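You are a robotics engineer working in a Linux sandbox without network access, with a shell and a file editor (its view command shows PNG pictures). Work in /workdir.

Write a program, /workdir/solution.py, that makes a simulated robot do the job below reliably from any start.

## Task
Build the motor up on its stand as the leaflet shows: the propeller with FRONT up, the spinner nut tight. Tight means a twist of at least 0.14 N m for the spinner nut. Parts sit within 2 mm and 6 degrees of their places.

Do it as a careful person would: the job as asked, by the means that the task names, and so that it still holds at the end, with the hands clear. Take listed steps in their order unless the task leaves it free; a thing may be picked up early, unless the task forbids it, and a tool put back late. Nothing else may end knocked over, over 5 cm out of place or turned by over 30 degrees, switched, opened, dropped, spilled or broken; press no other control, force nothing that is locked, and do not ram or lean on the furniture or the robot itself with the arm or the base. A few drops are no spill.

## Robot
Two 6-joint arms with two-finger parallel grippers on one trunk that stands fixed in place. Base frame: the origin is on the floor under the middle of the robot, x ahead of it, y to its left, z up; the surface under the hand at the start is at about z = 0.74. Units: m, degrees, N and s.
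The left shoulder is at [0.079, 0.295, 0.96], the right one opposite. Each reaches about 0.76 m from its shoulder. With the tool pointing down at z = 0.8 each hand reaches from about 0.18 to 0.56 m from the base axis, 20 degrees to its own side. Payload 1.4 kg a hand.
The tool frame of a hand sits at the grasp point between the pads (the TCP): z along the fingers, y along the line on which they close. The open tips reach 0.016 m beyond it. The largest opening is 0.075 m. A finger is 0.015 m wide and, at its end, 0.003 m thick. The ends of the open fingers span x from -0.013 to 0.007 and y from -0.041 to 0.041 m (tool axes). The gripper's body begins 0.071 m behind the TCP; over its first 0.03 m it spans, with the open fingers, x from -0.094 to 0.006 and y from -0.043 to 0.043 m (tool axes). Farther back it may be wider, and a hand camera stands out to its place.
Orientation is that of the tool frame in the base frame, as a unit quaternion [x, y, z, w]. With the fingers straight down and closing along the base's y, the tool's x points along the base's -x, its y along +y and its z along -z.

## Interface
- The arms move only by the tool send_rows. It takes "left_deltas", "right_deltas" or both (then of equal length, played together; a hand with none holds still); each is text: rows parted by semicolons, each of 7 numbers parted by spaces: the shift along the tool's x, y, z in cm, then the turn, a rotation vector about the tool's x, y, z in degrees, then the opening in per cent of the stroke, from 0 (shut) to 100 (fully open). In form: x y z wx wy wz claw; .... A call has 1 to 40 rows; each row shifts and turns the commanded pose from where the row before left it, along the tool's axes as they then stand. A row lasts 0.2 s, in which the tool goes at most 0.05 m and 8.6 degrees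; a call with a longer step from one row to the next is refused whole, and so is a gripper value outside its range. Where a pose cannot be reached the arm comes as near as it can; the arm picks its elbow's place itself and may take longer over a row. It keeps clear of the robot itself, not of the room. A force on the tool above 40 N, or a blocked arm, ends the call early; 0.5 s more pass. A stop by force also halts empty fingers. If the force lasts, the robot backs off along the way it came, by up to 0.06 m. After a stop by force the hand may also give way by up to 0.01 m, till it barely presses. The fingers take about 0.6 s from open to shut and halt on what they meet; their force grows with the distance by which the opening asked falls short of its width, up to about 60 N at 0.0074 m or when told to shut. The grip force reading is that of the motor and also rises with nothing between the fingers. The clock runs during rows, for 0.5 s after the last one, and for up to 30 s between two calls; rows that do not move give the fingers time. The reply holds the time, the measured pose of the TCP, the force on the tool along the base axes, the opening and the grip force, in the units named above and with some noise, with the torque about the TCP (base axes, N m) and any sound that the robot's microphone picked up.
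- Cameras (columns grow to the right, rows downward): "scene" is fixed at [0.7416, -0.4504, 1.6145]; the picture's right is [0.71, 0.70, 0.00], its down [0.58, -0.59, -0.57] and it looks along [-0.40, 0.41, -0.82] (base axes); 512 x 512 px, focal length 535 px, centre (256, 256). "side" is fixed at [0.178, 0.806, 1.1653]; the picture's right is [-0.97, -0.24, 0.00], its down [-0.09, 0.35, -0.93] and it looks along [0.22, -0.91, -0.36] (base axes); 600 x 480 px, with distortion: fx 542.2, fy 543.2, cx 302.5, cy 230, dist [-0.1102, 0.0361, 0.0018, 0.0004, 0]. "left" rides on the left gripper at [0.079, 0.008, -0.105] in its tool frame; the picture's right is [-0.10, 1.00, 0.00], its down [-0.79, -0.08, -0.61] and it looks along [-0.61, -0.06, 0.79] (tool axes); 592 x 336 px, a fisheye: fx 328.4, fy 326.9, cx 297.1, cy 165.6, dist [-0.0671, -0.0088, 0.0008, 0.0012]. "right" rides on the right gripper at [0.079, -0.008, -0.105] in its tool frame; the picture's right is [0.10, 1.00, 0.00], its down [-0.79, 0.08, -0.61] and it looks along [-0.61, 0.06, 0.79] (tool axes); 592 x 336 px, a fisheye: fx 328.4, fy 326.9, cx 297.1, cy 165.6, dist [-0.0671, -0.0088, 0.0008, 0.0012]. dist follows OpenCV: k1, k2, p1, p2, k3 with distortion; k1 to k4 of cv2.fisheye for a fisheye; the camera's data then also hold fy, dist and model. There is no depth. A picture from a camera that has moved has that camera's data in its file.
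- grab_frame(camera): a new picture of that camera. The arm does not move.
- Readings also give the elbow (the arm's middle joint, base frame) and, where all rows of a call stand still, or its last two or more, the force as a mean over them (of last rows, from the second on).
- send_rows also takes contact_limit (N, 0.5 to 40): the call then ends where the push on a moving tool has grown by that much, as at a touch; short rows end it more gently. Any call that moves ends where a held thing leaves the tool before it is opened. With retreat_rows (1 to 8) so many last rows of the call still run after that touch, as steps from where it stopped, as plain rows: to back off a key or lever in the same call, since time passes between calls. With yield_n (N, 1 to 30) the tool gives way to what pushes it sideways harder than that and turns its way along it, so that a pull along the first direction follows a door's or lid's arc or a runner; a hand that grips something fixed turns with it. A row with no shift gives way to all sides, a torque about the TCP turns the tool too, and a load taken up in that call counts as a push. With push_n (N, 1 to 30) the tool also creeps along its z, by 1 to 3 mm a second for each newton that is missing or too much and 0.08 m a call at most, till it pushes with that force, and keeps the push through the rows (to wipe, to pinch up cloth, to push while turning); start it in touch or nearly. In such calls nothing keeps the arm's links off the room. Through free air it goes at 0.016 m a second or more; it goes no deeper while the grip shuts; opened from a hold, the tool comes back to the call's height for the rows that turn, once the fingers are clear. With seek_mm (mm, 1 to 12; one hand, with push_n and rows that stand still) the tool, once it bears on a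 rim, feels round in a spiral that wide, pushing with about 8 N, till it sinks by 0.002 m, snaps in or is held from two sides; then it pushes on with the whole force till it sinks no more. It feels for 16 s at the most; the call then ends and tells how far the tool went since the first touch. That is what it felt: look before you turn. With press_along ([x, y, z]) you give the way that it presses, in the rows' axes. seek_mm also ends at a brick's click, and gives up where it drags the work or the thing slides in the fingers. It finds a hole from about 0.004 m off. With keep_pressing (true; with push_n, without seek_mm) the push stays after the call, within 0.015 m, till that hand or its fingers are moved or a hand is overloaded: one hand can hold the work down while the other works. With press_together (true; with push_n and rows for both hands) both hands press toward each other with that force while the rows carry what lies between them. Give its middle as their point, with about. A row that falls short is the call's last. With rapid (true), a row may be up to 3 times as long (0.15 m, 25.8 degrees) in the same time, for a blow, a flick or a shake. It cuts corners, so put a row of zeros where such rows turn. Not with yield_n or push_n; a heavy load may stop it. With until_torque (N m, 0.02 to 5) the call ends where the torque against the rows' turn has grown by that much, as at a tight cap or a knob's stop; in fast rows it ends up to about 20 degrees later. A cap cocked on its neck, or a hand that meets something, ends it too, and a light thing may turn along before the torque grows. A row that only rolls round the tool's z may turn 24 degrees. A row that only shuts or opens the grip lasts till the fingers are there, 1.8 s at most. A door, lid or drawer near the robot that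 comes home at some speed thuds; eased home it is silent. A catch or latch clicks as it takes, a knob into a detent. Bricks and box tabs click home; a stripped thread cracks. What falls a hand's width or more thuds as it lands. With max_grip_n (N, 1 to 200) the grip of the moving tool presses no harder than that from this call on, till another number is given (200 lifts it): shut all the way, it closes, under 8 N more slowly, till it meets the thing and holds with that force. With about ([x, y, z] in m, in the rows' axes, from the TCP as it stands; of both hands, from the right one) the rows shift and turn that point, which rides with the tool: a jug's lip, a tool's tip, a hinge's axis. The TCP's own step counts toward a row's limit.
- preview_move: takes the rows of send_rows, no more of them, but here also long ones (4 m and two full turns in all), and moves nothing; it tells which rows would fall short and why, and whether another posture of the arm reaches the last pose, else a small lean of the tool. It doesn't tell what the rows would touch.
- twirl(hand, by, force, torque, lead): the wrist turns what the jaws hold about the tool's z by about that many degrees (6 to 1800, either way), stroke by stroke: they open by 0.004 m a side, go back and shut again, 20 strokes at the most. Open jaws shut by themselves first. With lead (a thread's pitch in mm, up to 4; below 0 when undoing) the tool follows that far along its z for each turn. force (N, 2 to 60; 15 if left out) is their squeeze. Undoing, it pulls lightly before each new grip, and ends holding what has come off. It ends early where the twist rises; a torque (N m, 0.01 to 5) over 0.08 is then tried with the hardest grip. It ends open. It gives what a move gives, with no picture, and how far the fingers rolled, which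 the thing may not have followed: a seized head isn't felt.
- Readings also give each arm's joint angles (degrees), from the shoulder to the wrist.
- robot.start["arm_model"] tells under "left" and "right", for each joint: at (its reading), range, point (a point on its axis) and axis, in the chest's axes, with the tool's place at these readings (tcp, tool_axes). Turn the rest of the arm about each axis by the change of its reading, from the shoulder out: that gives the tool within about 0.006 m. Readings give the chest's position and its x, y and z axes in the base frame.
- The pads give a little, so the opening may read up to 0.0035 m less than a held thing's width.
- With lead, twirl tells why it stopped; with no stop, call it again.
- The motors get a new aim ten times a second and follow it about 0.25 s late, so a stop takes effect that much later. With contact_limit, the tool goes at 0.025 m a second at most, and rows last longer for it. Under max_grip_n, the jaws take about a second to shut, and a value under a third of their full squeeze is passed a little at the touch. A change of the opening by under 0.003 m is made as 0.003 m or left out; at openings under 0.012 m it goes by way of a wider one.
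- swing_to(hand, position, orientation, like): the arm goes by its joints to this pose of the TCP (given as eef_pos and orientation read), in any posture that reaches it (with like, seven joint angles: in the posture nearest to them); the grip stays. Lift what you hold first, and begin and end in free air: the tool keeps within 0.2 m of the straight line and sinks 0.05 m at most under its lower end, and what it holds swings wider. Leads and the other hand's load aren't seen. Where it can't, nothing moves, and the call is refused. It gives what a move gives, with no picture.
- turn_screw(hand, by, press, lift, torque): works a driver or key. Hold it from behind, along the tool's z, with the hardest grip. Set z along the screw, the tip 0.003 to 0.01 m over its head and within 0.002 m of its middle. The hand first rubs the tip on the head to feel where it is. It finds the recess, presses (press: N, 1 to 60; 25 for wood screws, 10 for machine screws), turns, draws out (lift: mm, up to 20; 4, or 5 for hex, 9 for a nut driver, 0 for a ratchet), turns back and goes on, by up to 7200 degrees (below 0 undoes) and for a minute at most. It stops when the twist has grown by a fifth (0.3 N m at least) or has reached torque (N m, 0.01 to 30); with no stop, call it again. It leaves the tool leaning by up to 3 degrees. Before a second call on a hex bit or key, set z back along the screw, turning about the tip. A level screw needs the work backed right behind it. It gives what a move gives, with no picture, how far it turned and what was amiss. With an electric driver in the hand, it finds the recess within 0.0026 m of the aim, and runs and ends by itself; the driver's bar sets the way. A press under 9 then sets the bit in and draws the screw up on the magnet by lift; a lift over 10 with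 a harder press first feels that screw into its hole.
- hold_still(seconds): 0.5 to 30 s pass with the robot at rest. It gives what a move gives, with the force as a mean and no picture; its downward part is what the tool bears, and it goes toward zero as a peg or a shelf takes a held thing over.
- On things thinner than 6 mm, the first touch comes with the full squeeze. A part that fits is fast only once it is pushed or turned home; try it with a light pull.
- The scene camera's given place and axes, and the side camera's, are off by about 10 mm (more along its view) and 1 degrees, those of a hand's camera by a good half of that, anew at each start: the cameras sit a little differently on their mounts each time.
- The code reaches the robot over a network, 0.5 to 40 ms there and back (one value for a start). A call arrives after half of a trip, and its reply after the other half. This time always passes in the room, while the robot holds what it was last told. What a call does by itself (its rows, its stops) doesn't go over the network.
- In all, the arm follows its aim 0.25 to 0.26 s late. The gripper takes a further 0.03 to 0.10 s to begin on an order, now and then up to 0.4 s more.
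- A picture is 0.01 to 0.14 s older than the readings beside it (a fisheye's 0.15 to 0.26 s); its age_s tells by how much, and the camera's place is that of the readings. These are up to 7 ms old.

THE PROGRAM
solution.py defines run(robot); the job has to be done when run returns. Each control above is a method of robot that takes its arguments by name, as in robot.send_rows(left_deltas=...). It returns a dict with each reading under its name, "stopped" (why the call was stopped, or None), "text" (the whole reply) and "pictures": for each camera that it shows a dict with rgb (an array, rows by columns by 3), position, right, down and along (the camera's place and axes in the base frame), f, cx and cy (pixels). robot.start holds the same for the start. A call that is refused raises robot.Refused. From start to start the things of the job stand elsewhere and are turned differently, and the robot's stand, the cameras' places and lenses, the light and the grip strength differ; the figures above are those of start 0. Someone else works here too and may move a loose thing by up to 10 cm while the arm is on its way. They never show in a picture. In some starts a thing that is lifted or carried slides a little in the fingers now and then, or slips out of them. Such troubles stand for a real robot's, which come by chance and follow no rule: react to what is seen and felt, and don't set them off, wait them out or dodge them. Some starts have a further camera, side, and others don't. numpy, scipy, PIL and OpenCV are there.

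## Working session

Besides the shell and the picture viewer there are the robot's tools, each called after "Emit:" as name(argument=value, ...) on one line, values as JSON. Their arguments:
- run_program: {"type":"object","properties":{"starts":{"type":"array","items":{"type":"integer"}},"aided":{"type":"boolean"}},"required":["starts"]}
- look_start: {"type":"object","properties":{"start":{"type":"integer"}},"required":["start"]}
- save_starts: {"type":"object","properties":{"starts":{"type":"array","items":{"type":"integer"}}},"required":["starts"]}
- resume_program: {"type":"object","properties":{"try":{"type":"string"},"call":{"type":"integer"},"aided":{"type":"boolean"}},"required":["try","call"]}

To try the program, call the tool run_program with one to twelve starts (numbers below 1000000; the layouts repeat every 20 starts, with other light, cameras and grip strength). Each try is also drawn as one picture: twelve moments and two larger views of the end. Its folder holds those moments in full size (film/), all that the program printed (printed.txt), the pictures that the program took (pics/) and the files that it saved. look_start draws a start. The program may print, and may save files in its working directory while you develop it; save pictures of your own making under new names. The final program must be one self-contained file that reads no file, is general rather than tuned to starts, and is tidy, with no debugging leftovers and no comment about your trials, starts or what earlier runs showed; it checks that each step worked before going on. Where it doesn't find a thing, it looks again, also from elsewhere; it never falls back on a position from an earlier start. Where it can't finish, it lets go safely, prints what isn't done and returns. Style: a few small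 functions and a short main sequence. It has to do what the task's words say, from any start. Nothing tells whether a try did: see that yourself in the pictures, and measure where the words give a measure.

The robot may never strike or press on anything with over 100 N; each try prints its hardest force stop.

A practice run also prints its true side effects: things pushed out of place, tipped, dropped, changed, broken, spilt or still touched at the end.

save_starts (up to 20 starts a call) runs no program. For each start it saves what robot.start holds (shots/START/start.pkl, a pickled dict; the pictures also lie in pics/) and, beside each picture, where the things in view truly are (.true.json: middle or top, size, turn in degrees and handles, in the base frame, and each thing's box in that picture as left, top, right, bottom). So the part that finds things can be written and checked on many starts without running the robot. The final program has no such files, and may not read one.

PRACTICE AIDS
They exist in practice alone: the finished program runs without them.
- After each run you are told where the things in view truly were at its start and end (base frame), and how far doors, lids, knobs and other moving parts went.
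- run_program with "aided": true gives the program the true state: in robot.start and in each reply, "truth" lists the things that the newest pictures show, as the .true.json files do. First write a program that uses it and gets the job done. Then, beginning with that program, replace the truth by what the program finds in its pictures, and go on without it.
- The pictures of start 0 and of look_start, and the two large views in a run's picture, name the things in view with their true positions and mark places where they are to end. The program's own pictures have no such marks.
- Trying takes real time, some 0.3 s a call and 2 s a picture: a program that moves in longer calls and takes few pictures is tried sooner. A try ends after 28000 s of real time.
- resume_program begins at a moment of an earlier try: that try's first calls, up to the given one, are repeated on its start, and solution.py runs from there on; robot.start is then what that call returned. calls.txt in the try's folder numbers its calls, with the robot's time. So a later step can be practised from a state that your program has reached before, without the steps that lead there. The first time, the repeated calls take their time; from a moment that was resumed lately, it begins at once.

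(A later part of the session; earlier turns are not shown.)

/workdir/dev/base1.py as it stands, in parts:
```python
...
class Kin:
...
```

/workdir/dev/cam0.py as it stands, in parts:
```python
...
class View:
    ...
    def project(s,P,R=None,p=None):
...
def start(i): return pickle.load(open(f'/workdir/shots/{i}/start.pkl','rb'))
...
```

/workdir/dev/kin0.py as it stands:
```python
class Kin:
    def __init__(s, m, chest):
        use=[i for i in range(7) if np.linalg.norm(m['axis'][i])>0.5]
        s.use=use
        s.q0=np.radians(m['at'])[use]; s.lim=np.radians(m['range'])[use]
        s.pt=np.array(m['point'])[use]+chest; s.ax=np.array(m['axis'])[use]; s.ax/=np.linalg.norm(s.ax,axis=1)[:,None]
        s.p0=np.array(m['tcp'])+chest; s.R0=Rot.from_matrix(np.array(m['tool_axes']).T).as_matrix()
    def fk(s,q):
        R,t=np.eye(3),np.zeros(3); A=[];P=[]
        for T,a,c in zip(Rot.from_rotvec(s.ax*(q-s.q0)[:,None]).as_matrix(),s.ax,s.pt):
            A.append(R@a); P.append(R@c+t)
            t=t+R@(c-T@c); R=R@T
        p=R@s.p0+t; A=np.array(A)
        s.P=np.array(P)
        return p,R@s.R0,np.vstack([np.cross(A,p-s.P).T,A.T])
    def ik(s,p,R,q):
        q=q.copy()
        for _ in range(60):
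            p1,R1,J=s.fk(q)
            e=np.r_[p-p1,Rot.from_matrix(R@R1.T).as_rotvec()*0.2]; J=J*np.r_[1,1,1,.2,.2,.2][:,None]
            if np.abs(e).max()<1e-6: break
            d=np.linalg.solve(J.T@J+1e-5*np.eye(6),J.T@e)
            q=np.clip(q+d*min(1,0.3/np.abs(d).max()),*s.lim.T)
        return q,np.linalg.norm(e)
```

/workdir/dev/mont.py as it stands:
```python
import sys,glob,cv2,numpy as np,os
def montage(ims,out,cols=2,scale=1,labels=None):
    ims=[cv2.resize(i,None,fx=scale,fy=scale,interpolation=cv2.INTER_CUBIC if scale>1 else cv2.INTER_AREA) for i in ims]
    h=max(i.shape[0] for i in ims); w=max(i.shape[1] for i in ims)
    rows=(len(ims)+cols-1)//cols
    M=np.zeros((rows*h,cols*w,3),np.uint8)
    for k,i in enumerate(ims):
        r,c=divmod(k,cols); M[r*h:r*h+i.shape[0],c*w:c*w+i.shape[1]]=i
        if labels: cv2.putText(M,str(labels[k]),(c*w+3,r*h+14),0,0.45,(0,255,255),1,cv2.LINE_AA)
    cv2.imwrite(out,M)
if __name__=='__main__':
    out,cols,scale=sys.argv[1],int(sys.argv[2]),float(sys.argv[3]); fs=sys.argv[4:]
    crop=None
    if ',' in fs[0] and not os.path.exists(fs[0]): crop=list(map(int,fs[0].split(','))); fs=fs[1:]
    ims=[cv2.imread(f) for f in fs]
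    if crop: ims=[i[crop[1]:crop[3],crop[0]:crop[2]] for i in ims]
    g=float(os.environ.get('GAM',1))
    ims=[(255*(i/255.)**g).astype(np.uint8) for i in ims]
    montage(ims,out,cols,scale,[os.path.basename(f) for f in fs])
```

View /workdir/view/a.png

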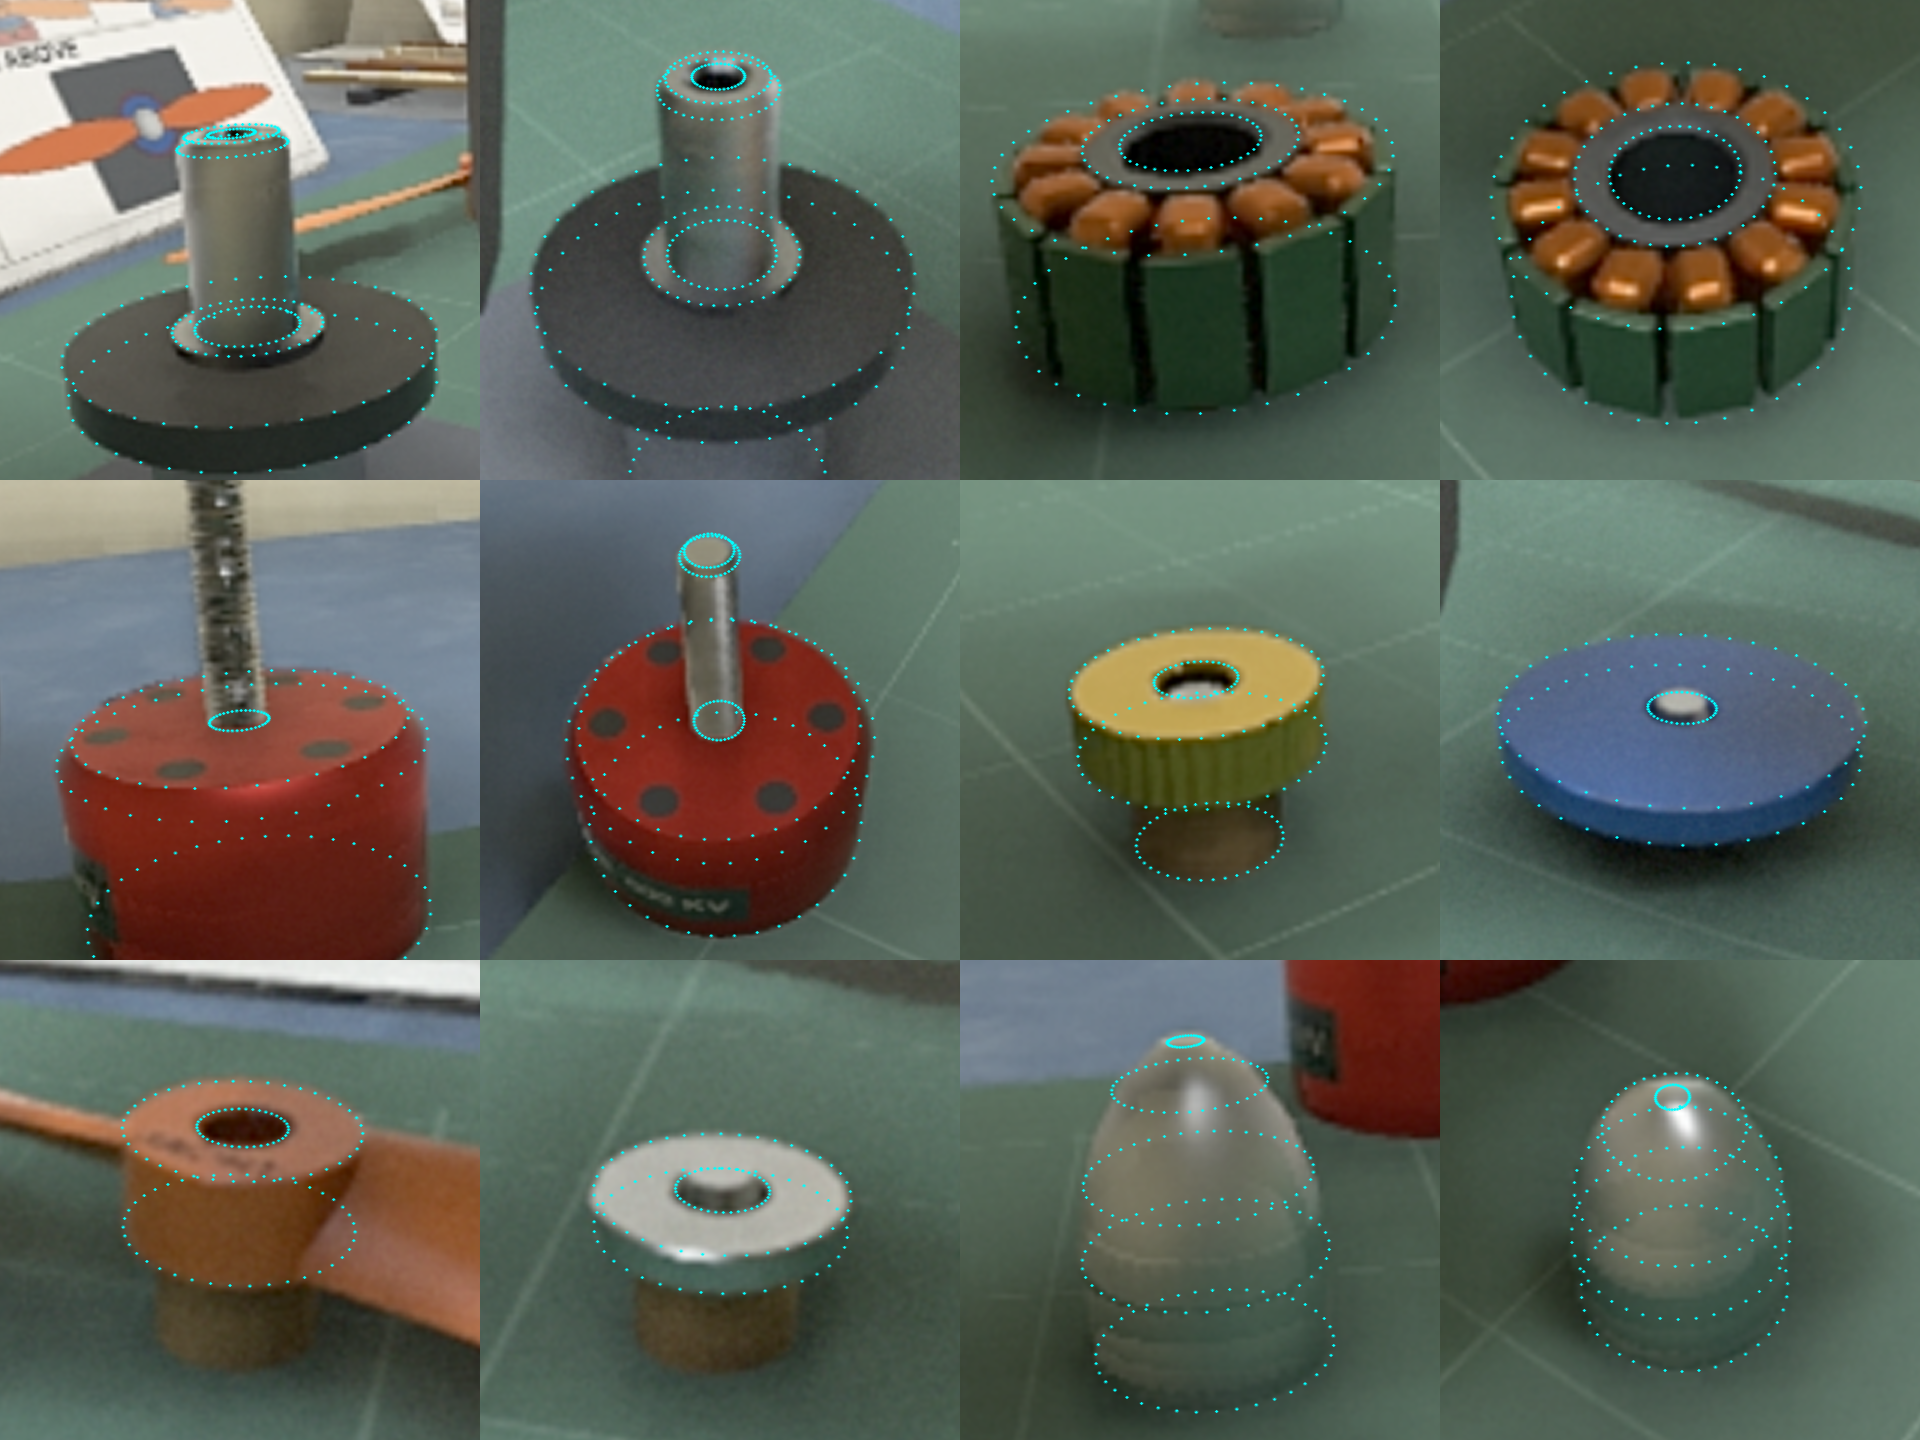

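```bash
cd /workdir/dev; export OMP_NUM_THREADS=1; python3 -c "
from cam0 import *
from mont import montage
V=pickle.load(open('v4.pkl','rb'))
def g(i): return np.clip(255*(i/150.)**0.7,0,255).astype(np.uint8)
ims=[g(V[k]['pic']['rgb'][90:300,120:500,::-1]) for k in (16,28)]+[g(start(i)['pictures'][c]['rgb'][90:300,120:500,::-1]) for i,c in ((11,'right'),(11,'left'))]
montage(ims,'../view/a.png',2,2.4)
ims=[]
for i in (0,7,13,18,2,9):
  s=start(i); v=View(s['pictures']['side'])
  h='left' if v.p[1]>0 else 'right'
  u=v.project(np.array(s[h+'_eef_pos'])).astype(int); ims.append(g(v.rgb[max(0,u[1]-130):u[1]+30,u[0]-90:u[0]+90,::-1]))
montage(ims,'../view/b.png',3,3)
"
```

```text
(no output)
```

View /workdir/view/a.png

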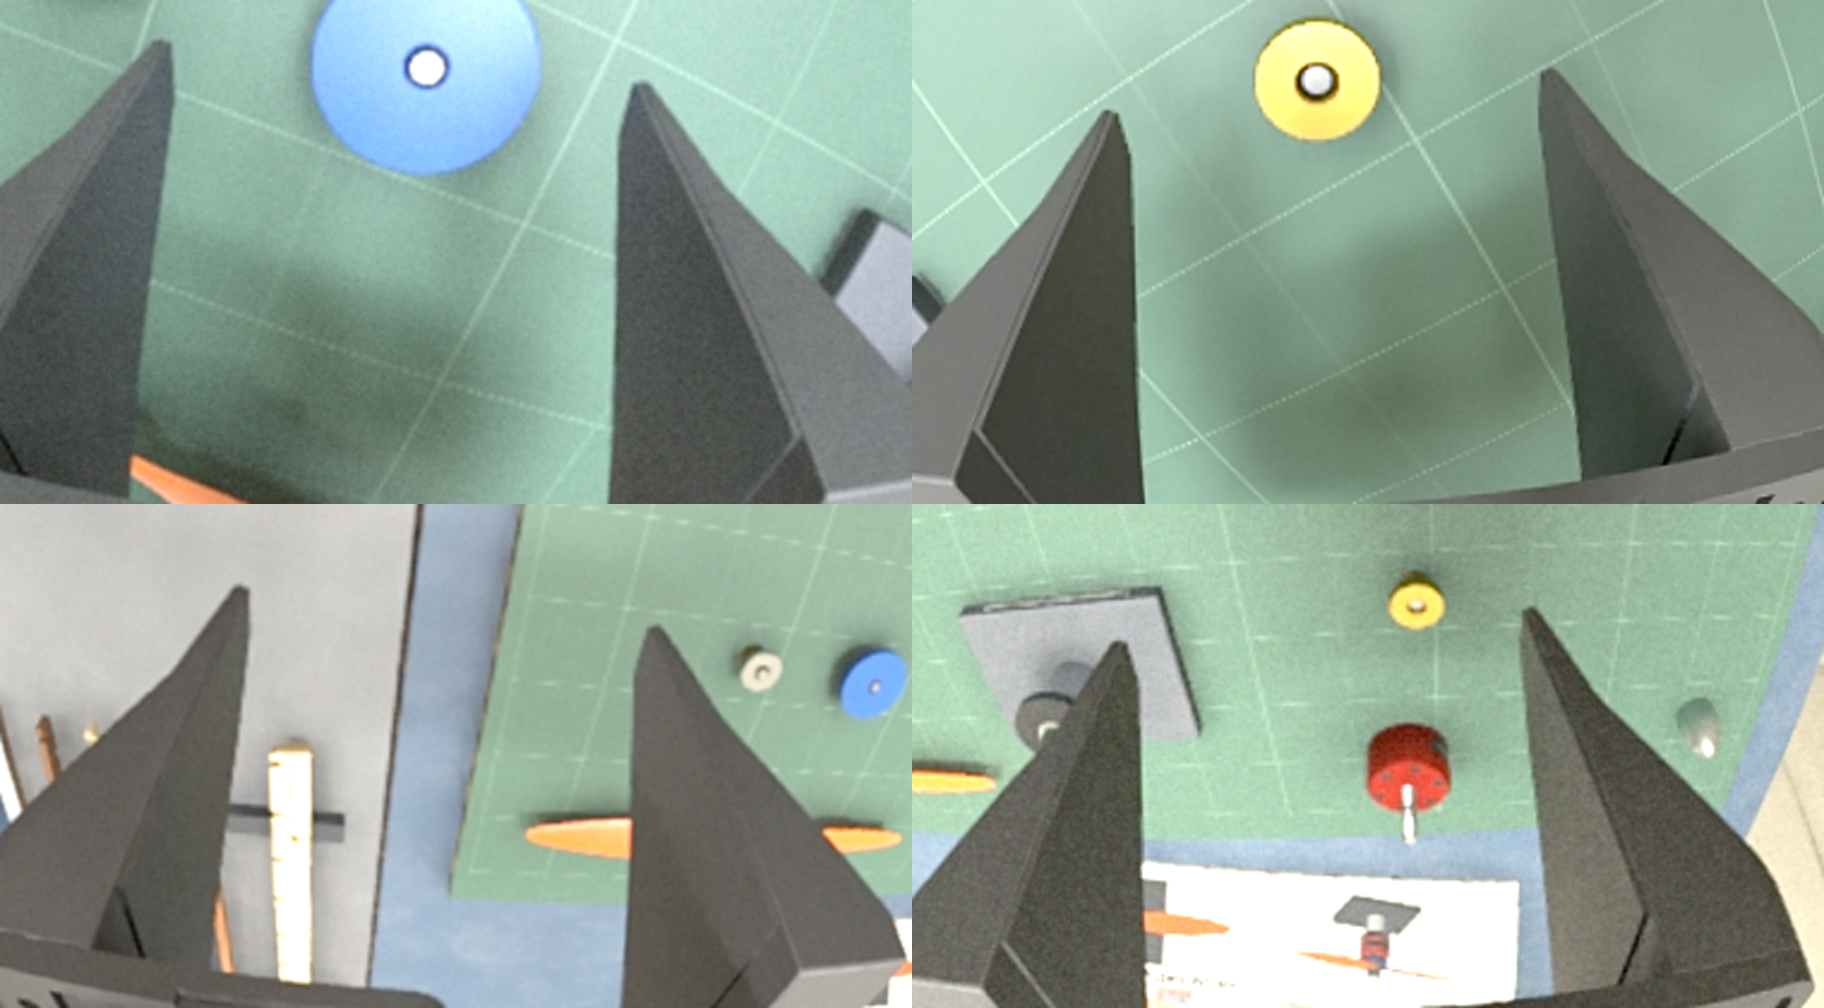

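View /workdir/view/b.png

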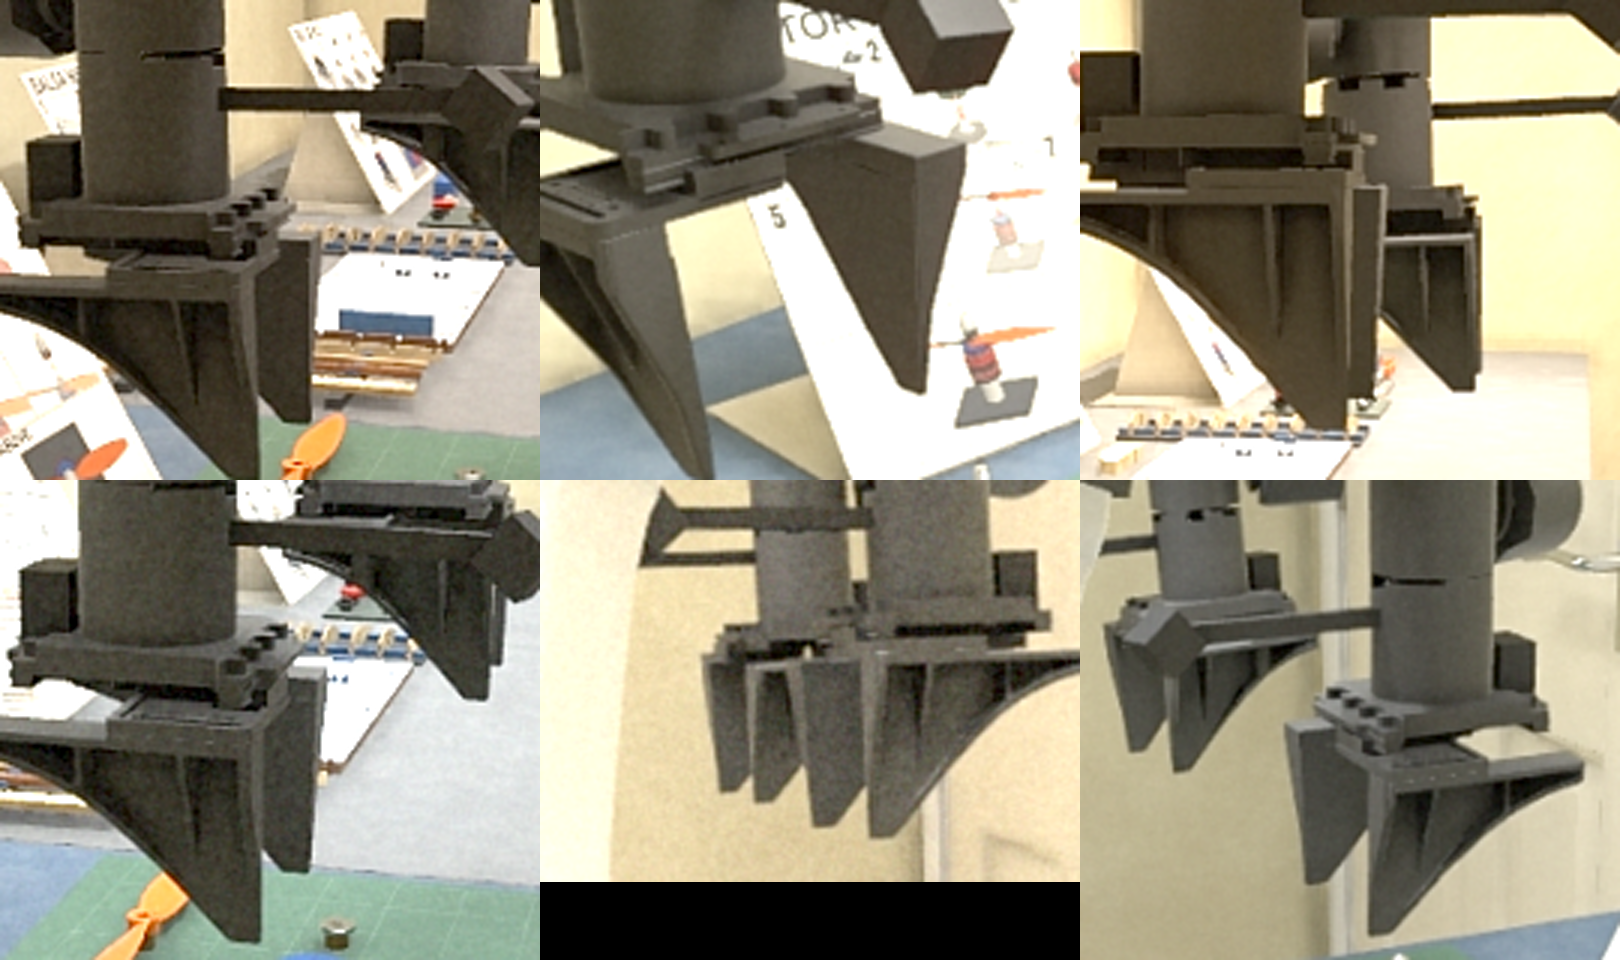

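```bash
cd /workdir/dev; export OMP_NUM_THREADS=1; cat > fing.py <<'EOF'
from grid0 import *
from mont import montage
def outline(g,h):
    xa,xb,t0,sl,t1,zk,t2,xk=g
    P=[];
    for s in (-1,1):
        c=np.array([(xb-sl*45,h,16-45),(xb,h,16),(xa,h,16),(xa,h+t0,16),(xk,h+t1,zk),(xk,h+t2,-25)])*[1,s,1]/1000
        seg=[(a+(b-a)*t,(b-a)*s) for a,b,n in zip(c,c[1:],(16,6,4,10,10)) for t in (np.arange(n)+.5)/n]
        P+=seg
    return np.array([p for p,t in P]),np.array([t/np.linalg.norm(t) for p,t in P])
D=[]
for i in range(20):
    s=start(i)
    for h in ('left','right'):
        v=View(s['pictures'][h]); K=Kin(s['arm_model'][h],np.array([0,0,.96]))
        v.p=K.R0.T@(v.p-K.p0); v.R=K.R0.T@v.R; v.side=h
        f=v.rgb.astype(np.float32)[...,1]; v.g=[np.dstack([ndi.gaussian_filter(f,sg,order=o) for o in((0,1),(1,0))]) for sg in(2.5,0.9)]
        v.g=[g/np.sqrt(np.linalg.norm(g,axis=-1,keepdims=True)+.5) for g in v.g]
        D.append(v)
for h in ('left','right'):
    M=np.array([np.r_[v.p*1000,Rot.from_matrix(v.R).as_rotvec(degrees=True)] for v in D if v.side==h]); print(M.mean(0),M.std(0))
def score(v,P,T,X,lev):
    uv0=v.project(P); t=v.project(P+T*1e-4)-uv0; n=t[:,::-1]*[-1,1]/np.linalg.norm(t,axis=1)[:,None]
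    Q=np.einsum('kij,nj->kni',Rot.from_rotvec(X[:,3:]).as_matrix(),P)+X[:,None,:3]
    uv=v.project(Q).astype(np.float32)
    return -(cv2.remap(v.g[lev],uv[...,0],uv[...,1],cv2.INTER_CUBIC)*n).sum(-1).mean(1),uv
def cem(f,x,sd,rounds=10,n=600):
    rng=np.random.default_rng(0); C=np.diag(np.array(sd)**2)
    for k in range(rounds):
        X=rng.multivariate_normal(x,C,n*(5 if k==0 else 1)); X[0]=x; s=f(X,k); E=X[np.argsort(-s)[:30]]; x=E.mean(0); C=np.cov(E.T)*1.3+0.02*C
    return x,s.max()
g=np.array([6,-5,2.5,.75,8,-4,20,6.])
from scipy.optimize import minimize
for it in range(4):
    P,T=outline(g,37.5)
    for v in D:
        v.x,v.s=cem(lambda X,k:score(v,P,T,X,int(k>3))[0]-0.01*((X[:,3:]/0.01)**2).sum(1),np.zeros(6),[.008,.005,.008,.005,.005,.005],12,300)
    X=np.array([v.x for v in D]); print(X.mean(0)*[1e3,1e3,1e3,57,57,57],X.std(0)*[1e3,1e3,1e3,57,57,57],np.mean([v.s for v in D]))
    for v in D: v.x[3:]-=X.mean(0)[3:]
    def f(g):
        P,T=outline(g,37.5); return -np.mean([score(v,P,T,v.x[None],1)[0] for v in D])
    g=minimize(f,g,method='Powell',options=dict(maxiter=3,xtol=1e-2,direc=np.diag([.3,.3,.3,.01,.3,.5,.3,.3]))).x; print(g)
print((X*[1e3,1e3,1e3,57,57,57]).round(1)[:12])
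ims=[]
for v in D[:12]:
    im=cv2.resize(v.rgb[90:240,150:450,::-1],None,fx=2,fy=2,interpolation=cv2.INTER_CUBIC)
    for u in score(v,*outline(g,37.5),v.x[None],1)[1][0]: cv2.circle(im,tuple((((u-[150,90])*2+.5)*16).astype(int)),14,(0,0,255),-1,cv2.LINE_AA,4)
    ims.append(im)
montage(ims,'../view/a.png',3)
EOF
time python3 fing.py
```

```text
[  79.1858    7.6769 -104.5238  -28.4481  -31.328    91.7613] [0.7388 0.6366 0.1412 0.063  0.0665 0.0599]
[  79.266    -7.6108 -104.5594  -30.5751  -27.6843   81.094 ] [0.4713 0.4143 0.121  0.0589 0.0596 0.0577]
[-0.452  -0.2665 -1.2411 -0.0482  0.3056  0.0502] [5.7732 3.7493 6.2828 0.3386 0.4153 0.2852] 2.9768420287256285
[ 6.7203 -5.2562  3.0675  0.7287  6.6608 -4.3307 13.4898  6.1295]
[-0.3144 -0.3149 -0.7904  0.0917 -0.1934 -0.0213] [5.572  3.8347 6.2056 0.3239 0.212  0.2791] 4.072377773964982
[ 6.7946 -5.6489  2.9361  0.7102  6.6986 -5.3857 13.7583  6.2102]
[-0.2779 -0.2954 -0.933   0.1132  0.0197  0.0066] [5.562  3.8203 6.1961 0.3326 0.2138 0.2908] 4.096967523567318
[ 6.8602 -6.6472  2.7971  0.6859  7.1165 -8.0495 13.6453  6.4453]
[-0.1918 -0.2891 -1.1721  0.1222  0.0285  0.0124] [5.5577 3.8088 6.2043 0.325  0.2119 0.2705] 4.141474365361408
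[ 6.9059 -6.2246  2.7231  0.7028  7.2647 -9.7232 13.4868  6.6747]
[[  0.3  -0.2   2.1   0.1  -0.2  -0.4]
 [ -3.5   2.   -0.8   0.2  -0.1  -0. ]
 [ -3.7  -0.2  -1.2   0.1  -0.   -0.1]
 [ -3.2   4.2   0.3   0.7   0.2  -0.1]
 [ -0.8  -4.5  -2.4   0.2   0.3  -0.5]
 [ -7.5   2.4   3.2   0.2  -0.3  -0.4]
 [  4.3  -4.   -3.3  -0.2   0.1  -0. ]
 [  3.   -8.2  -2.2   0.3  -0.    0.5]
 [  4.    0.5  -4.6   0.4   0.   -0.6]
 [ 13.8  -5.9 -12.6  -0.   -0.    0.3]
 [  0.5   4.7   6.2  -0.7   0.4   0.2]
 [ -3.5   0.8   2.9   0.4   0.1   0.4]]
real	0m23.505s
user	0m22.529s
sys	0m1.097s
```

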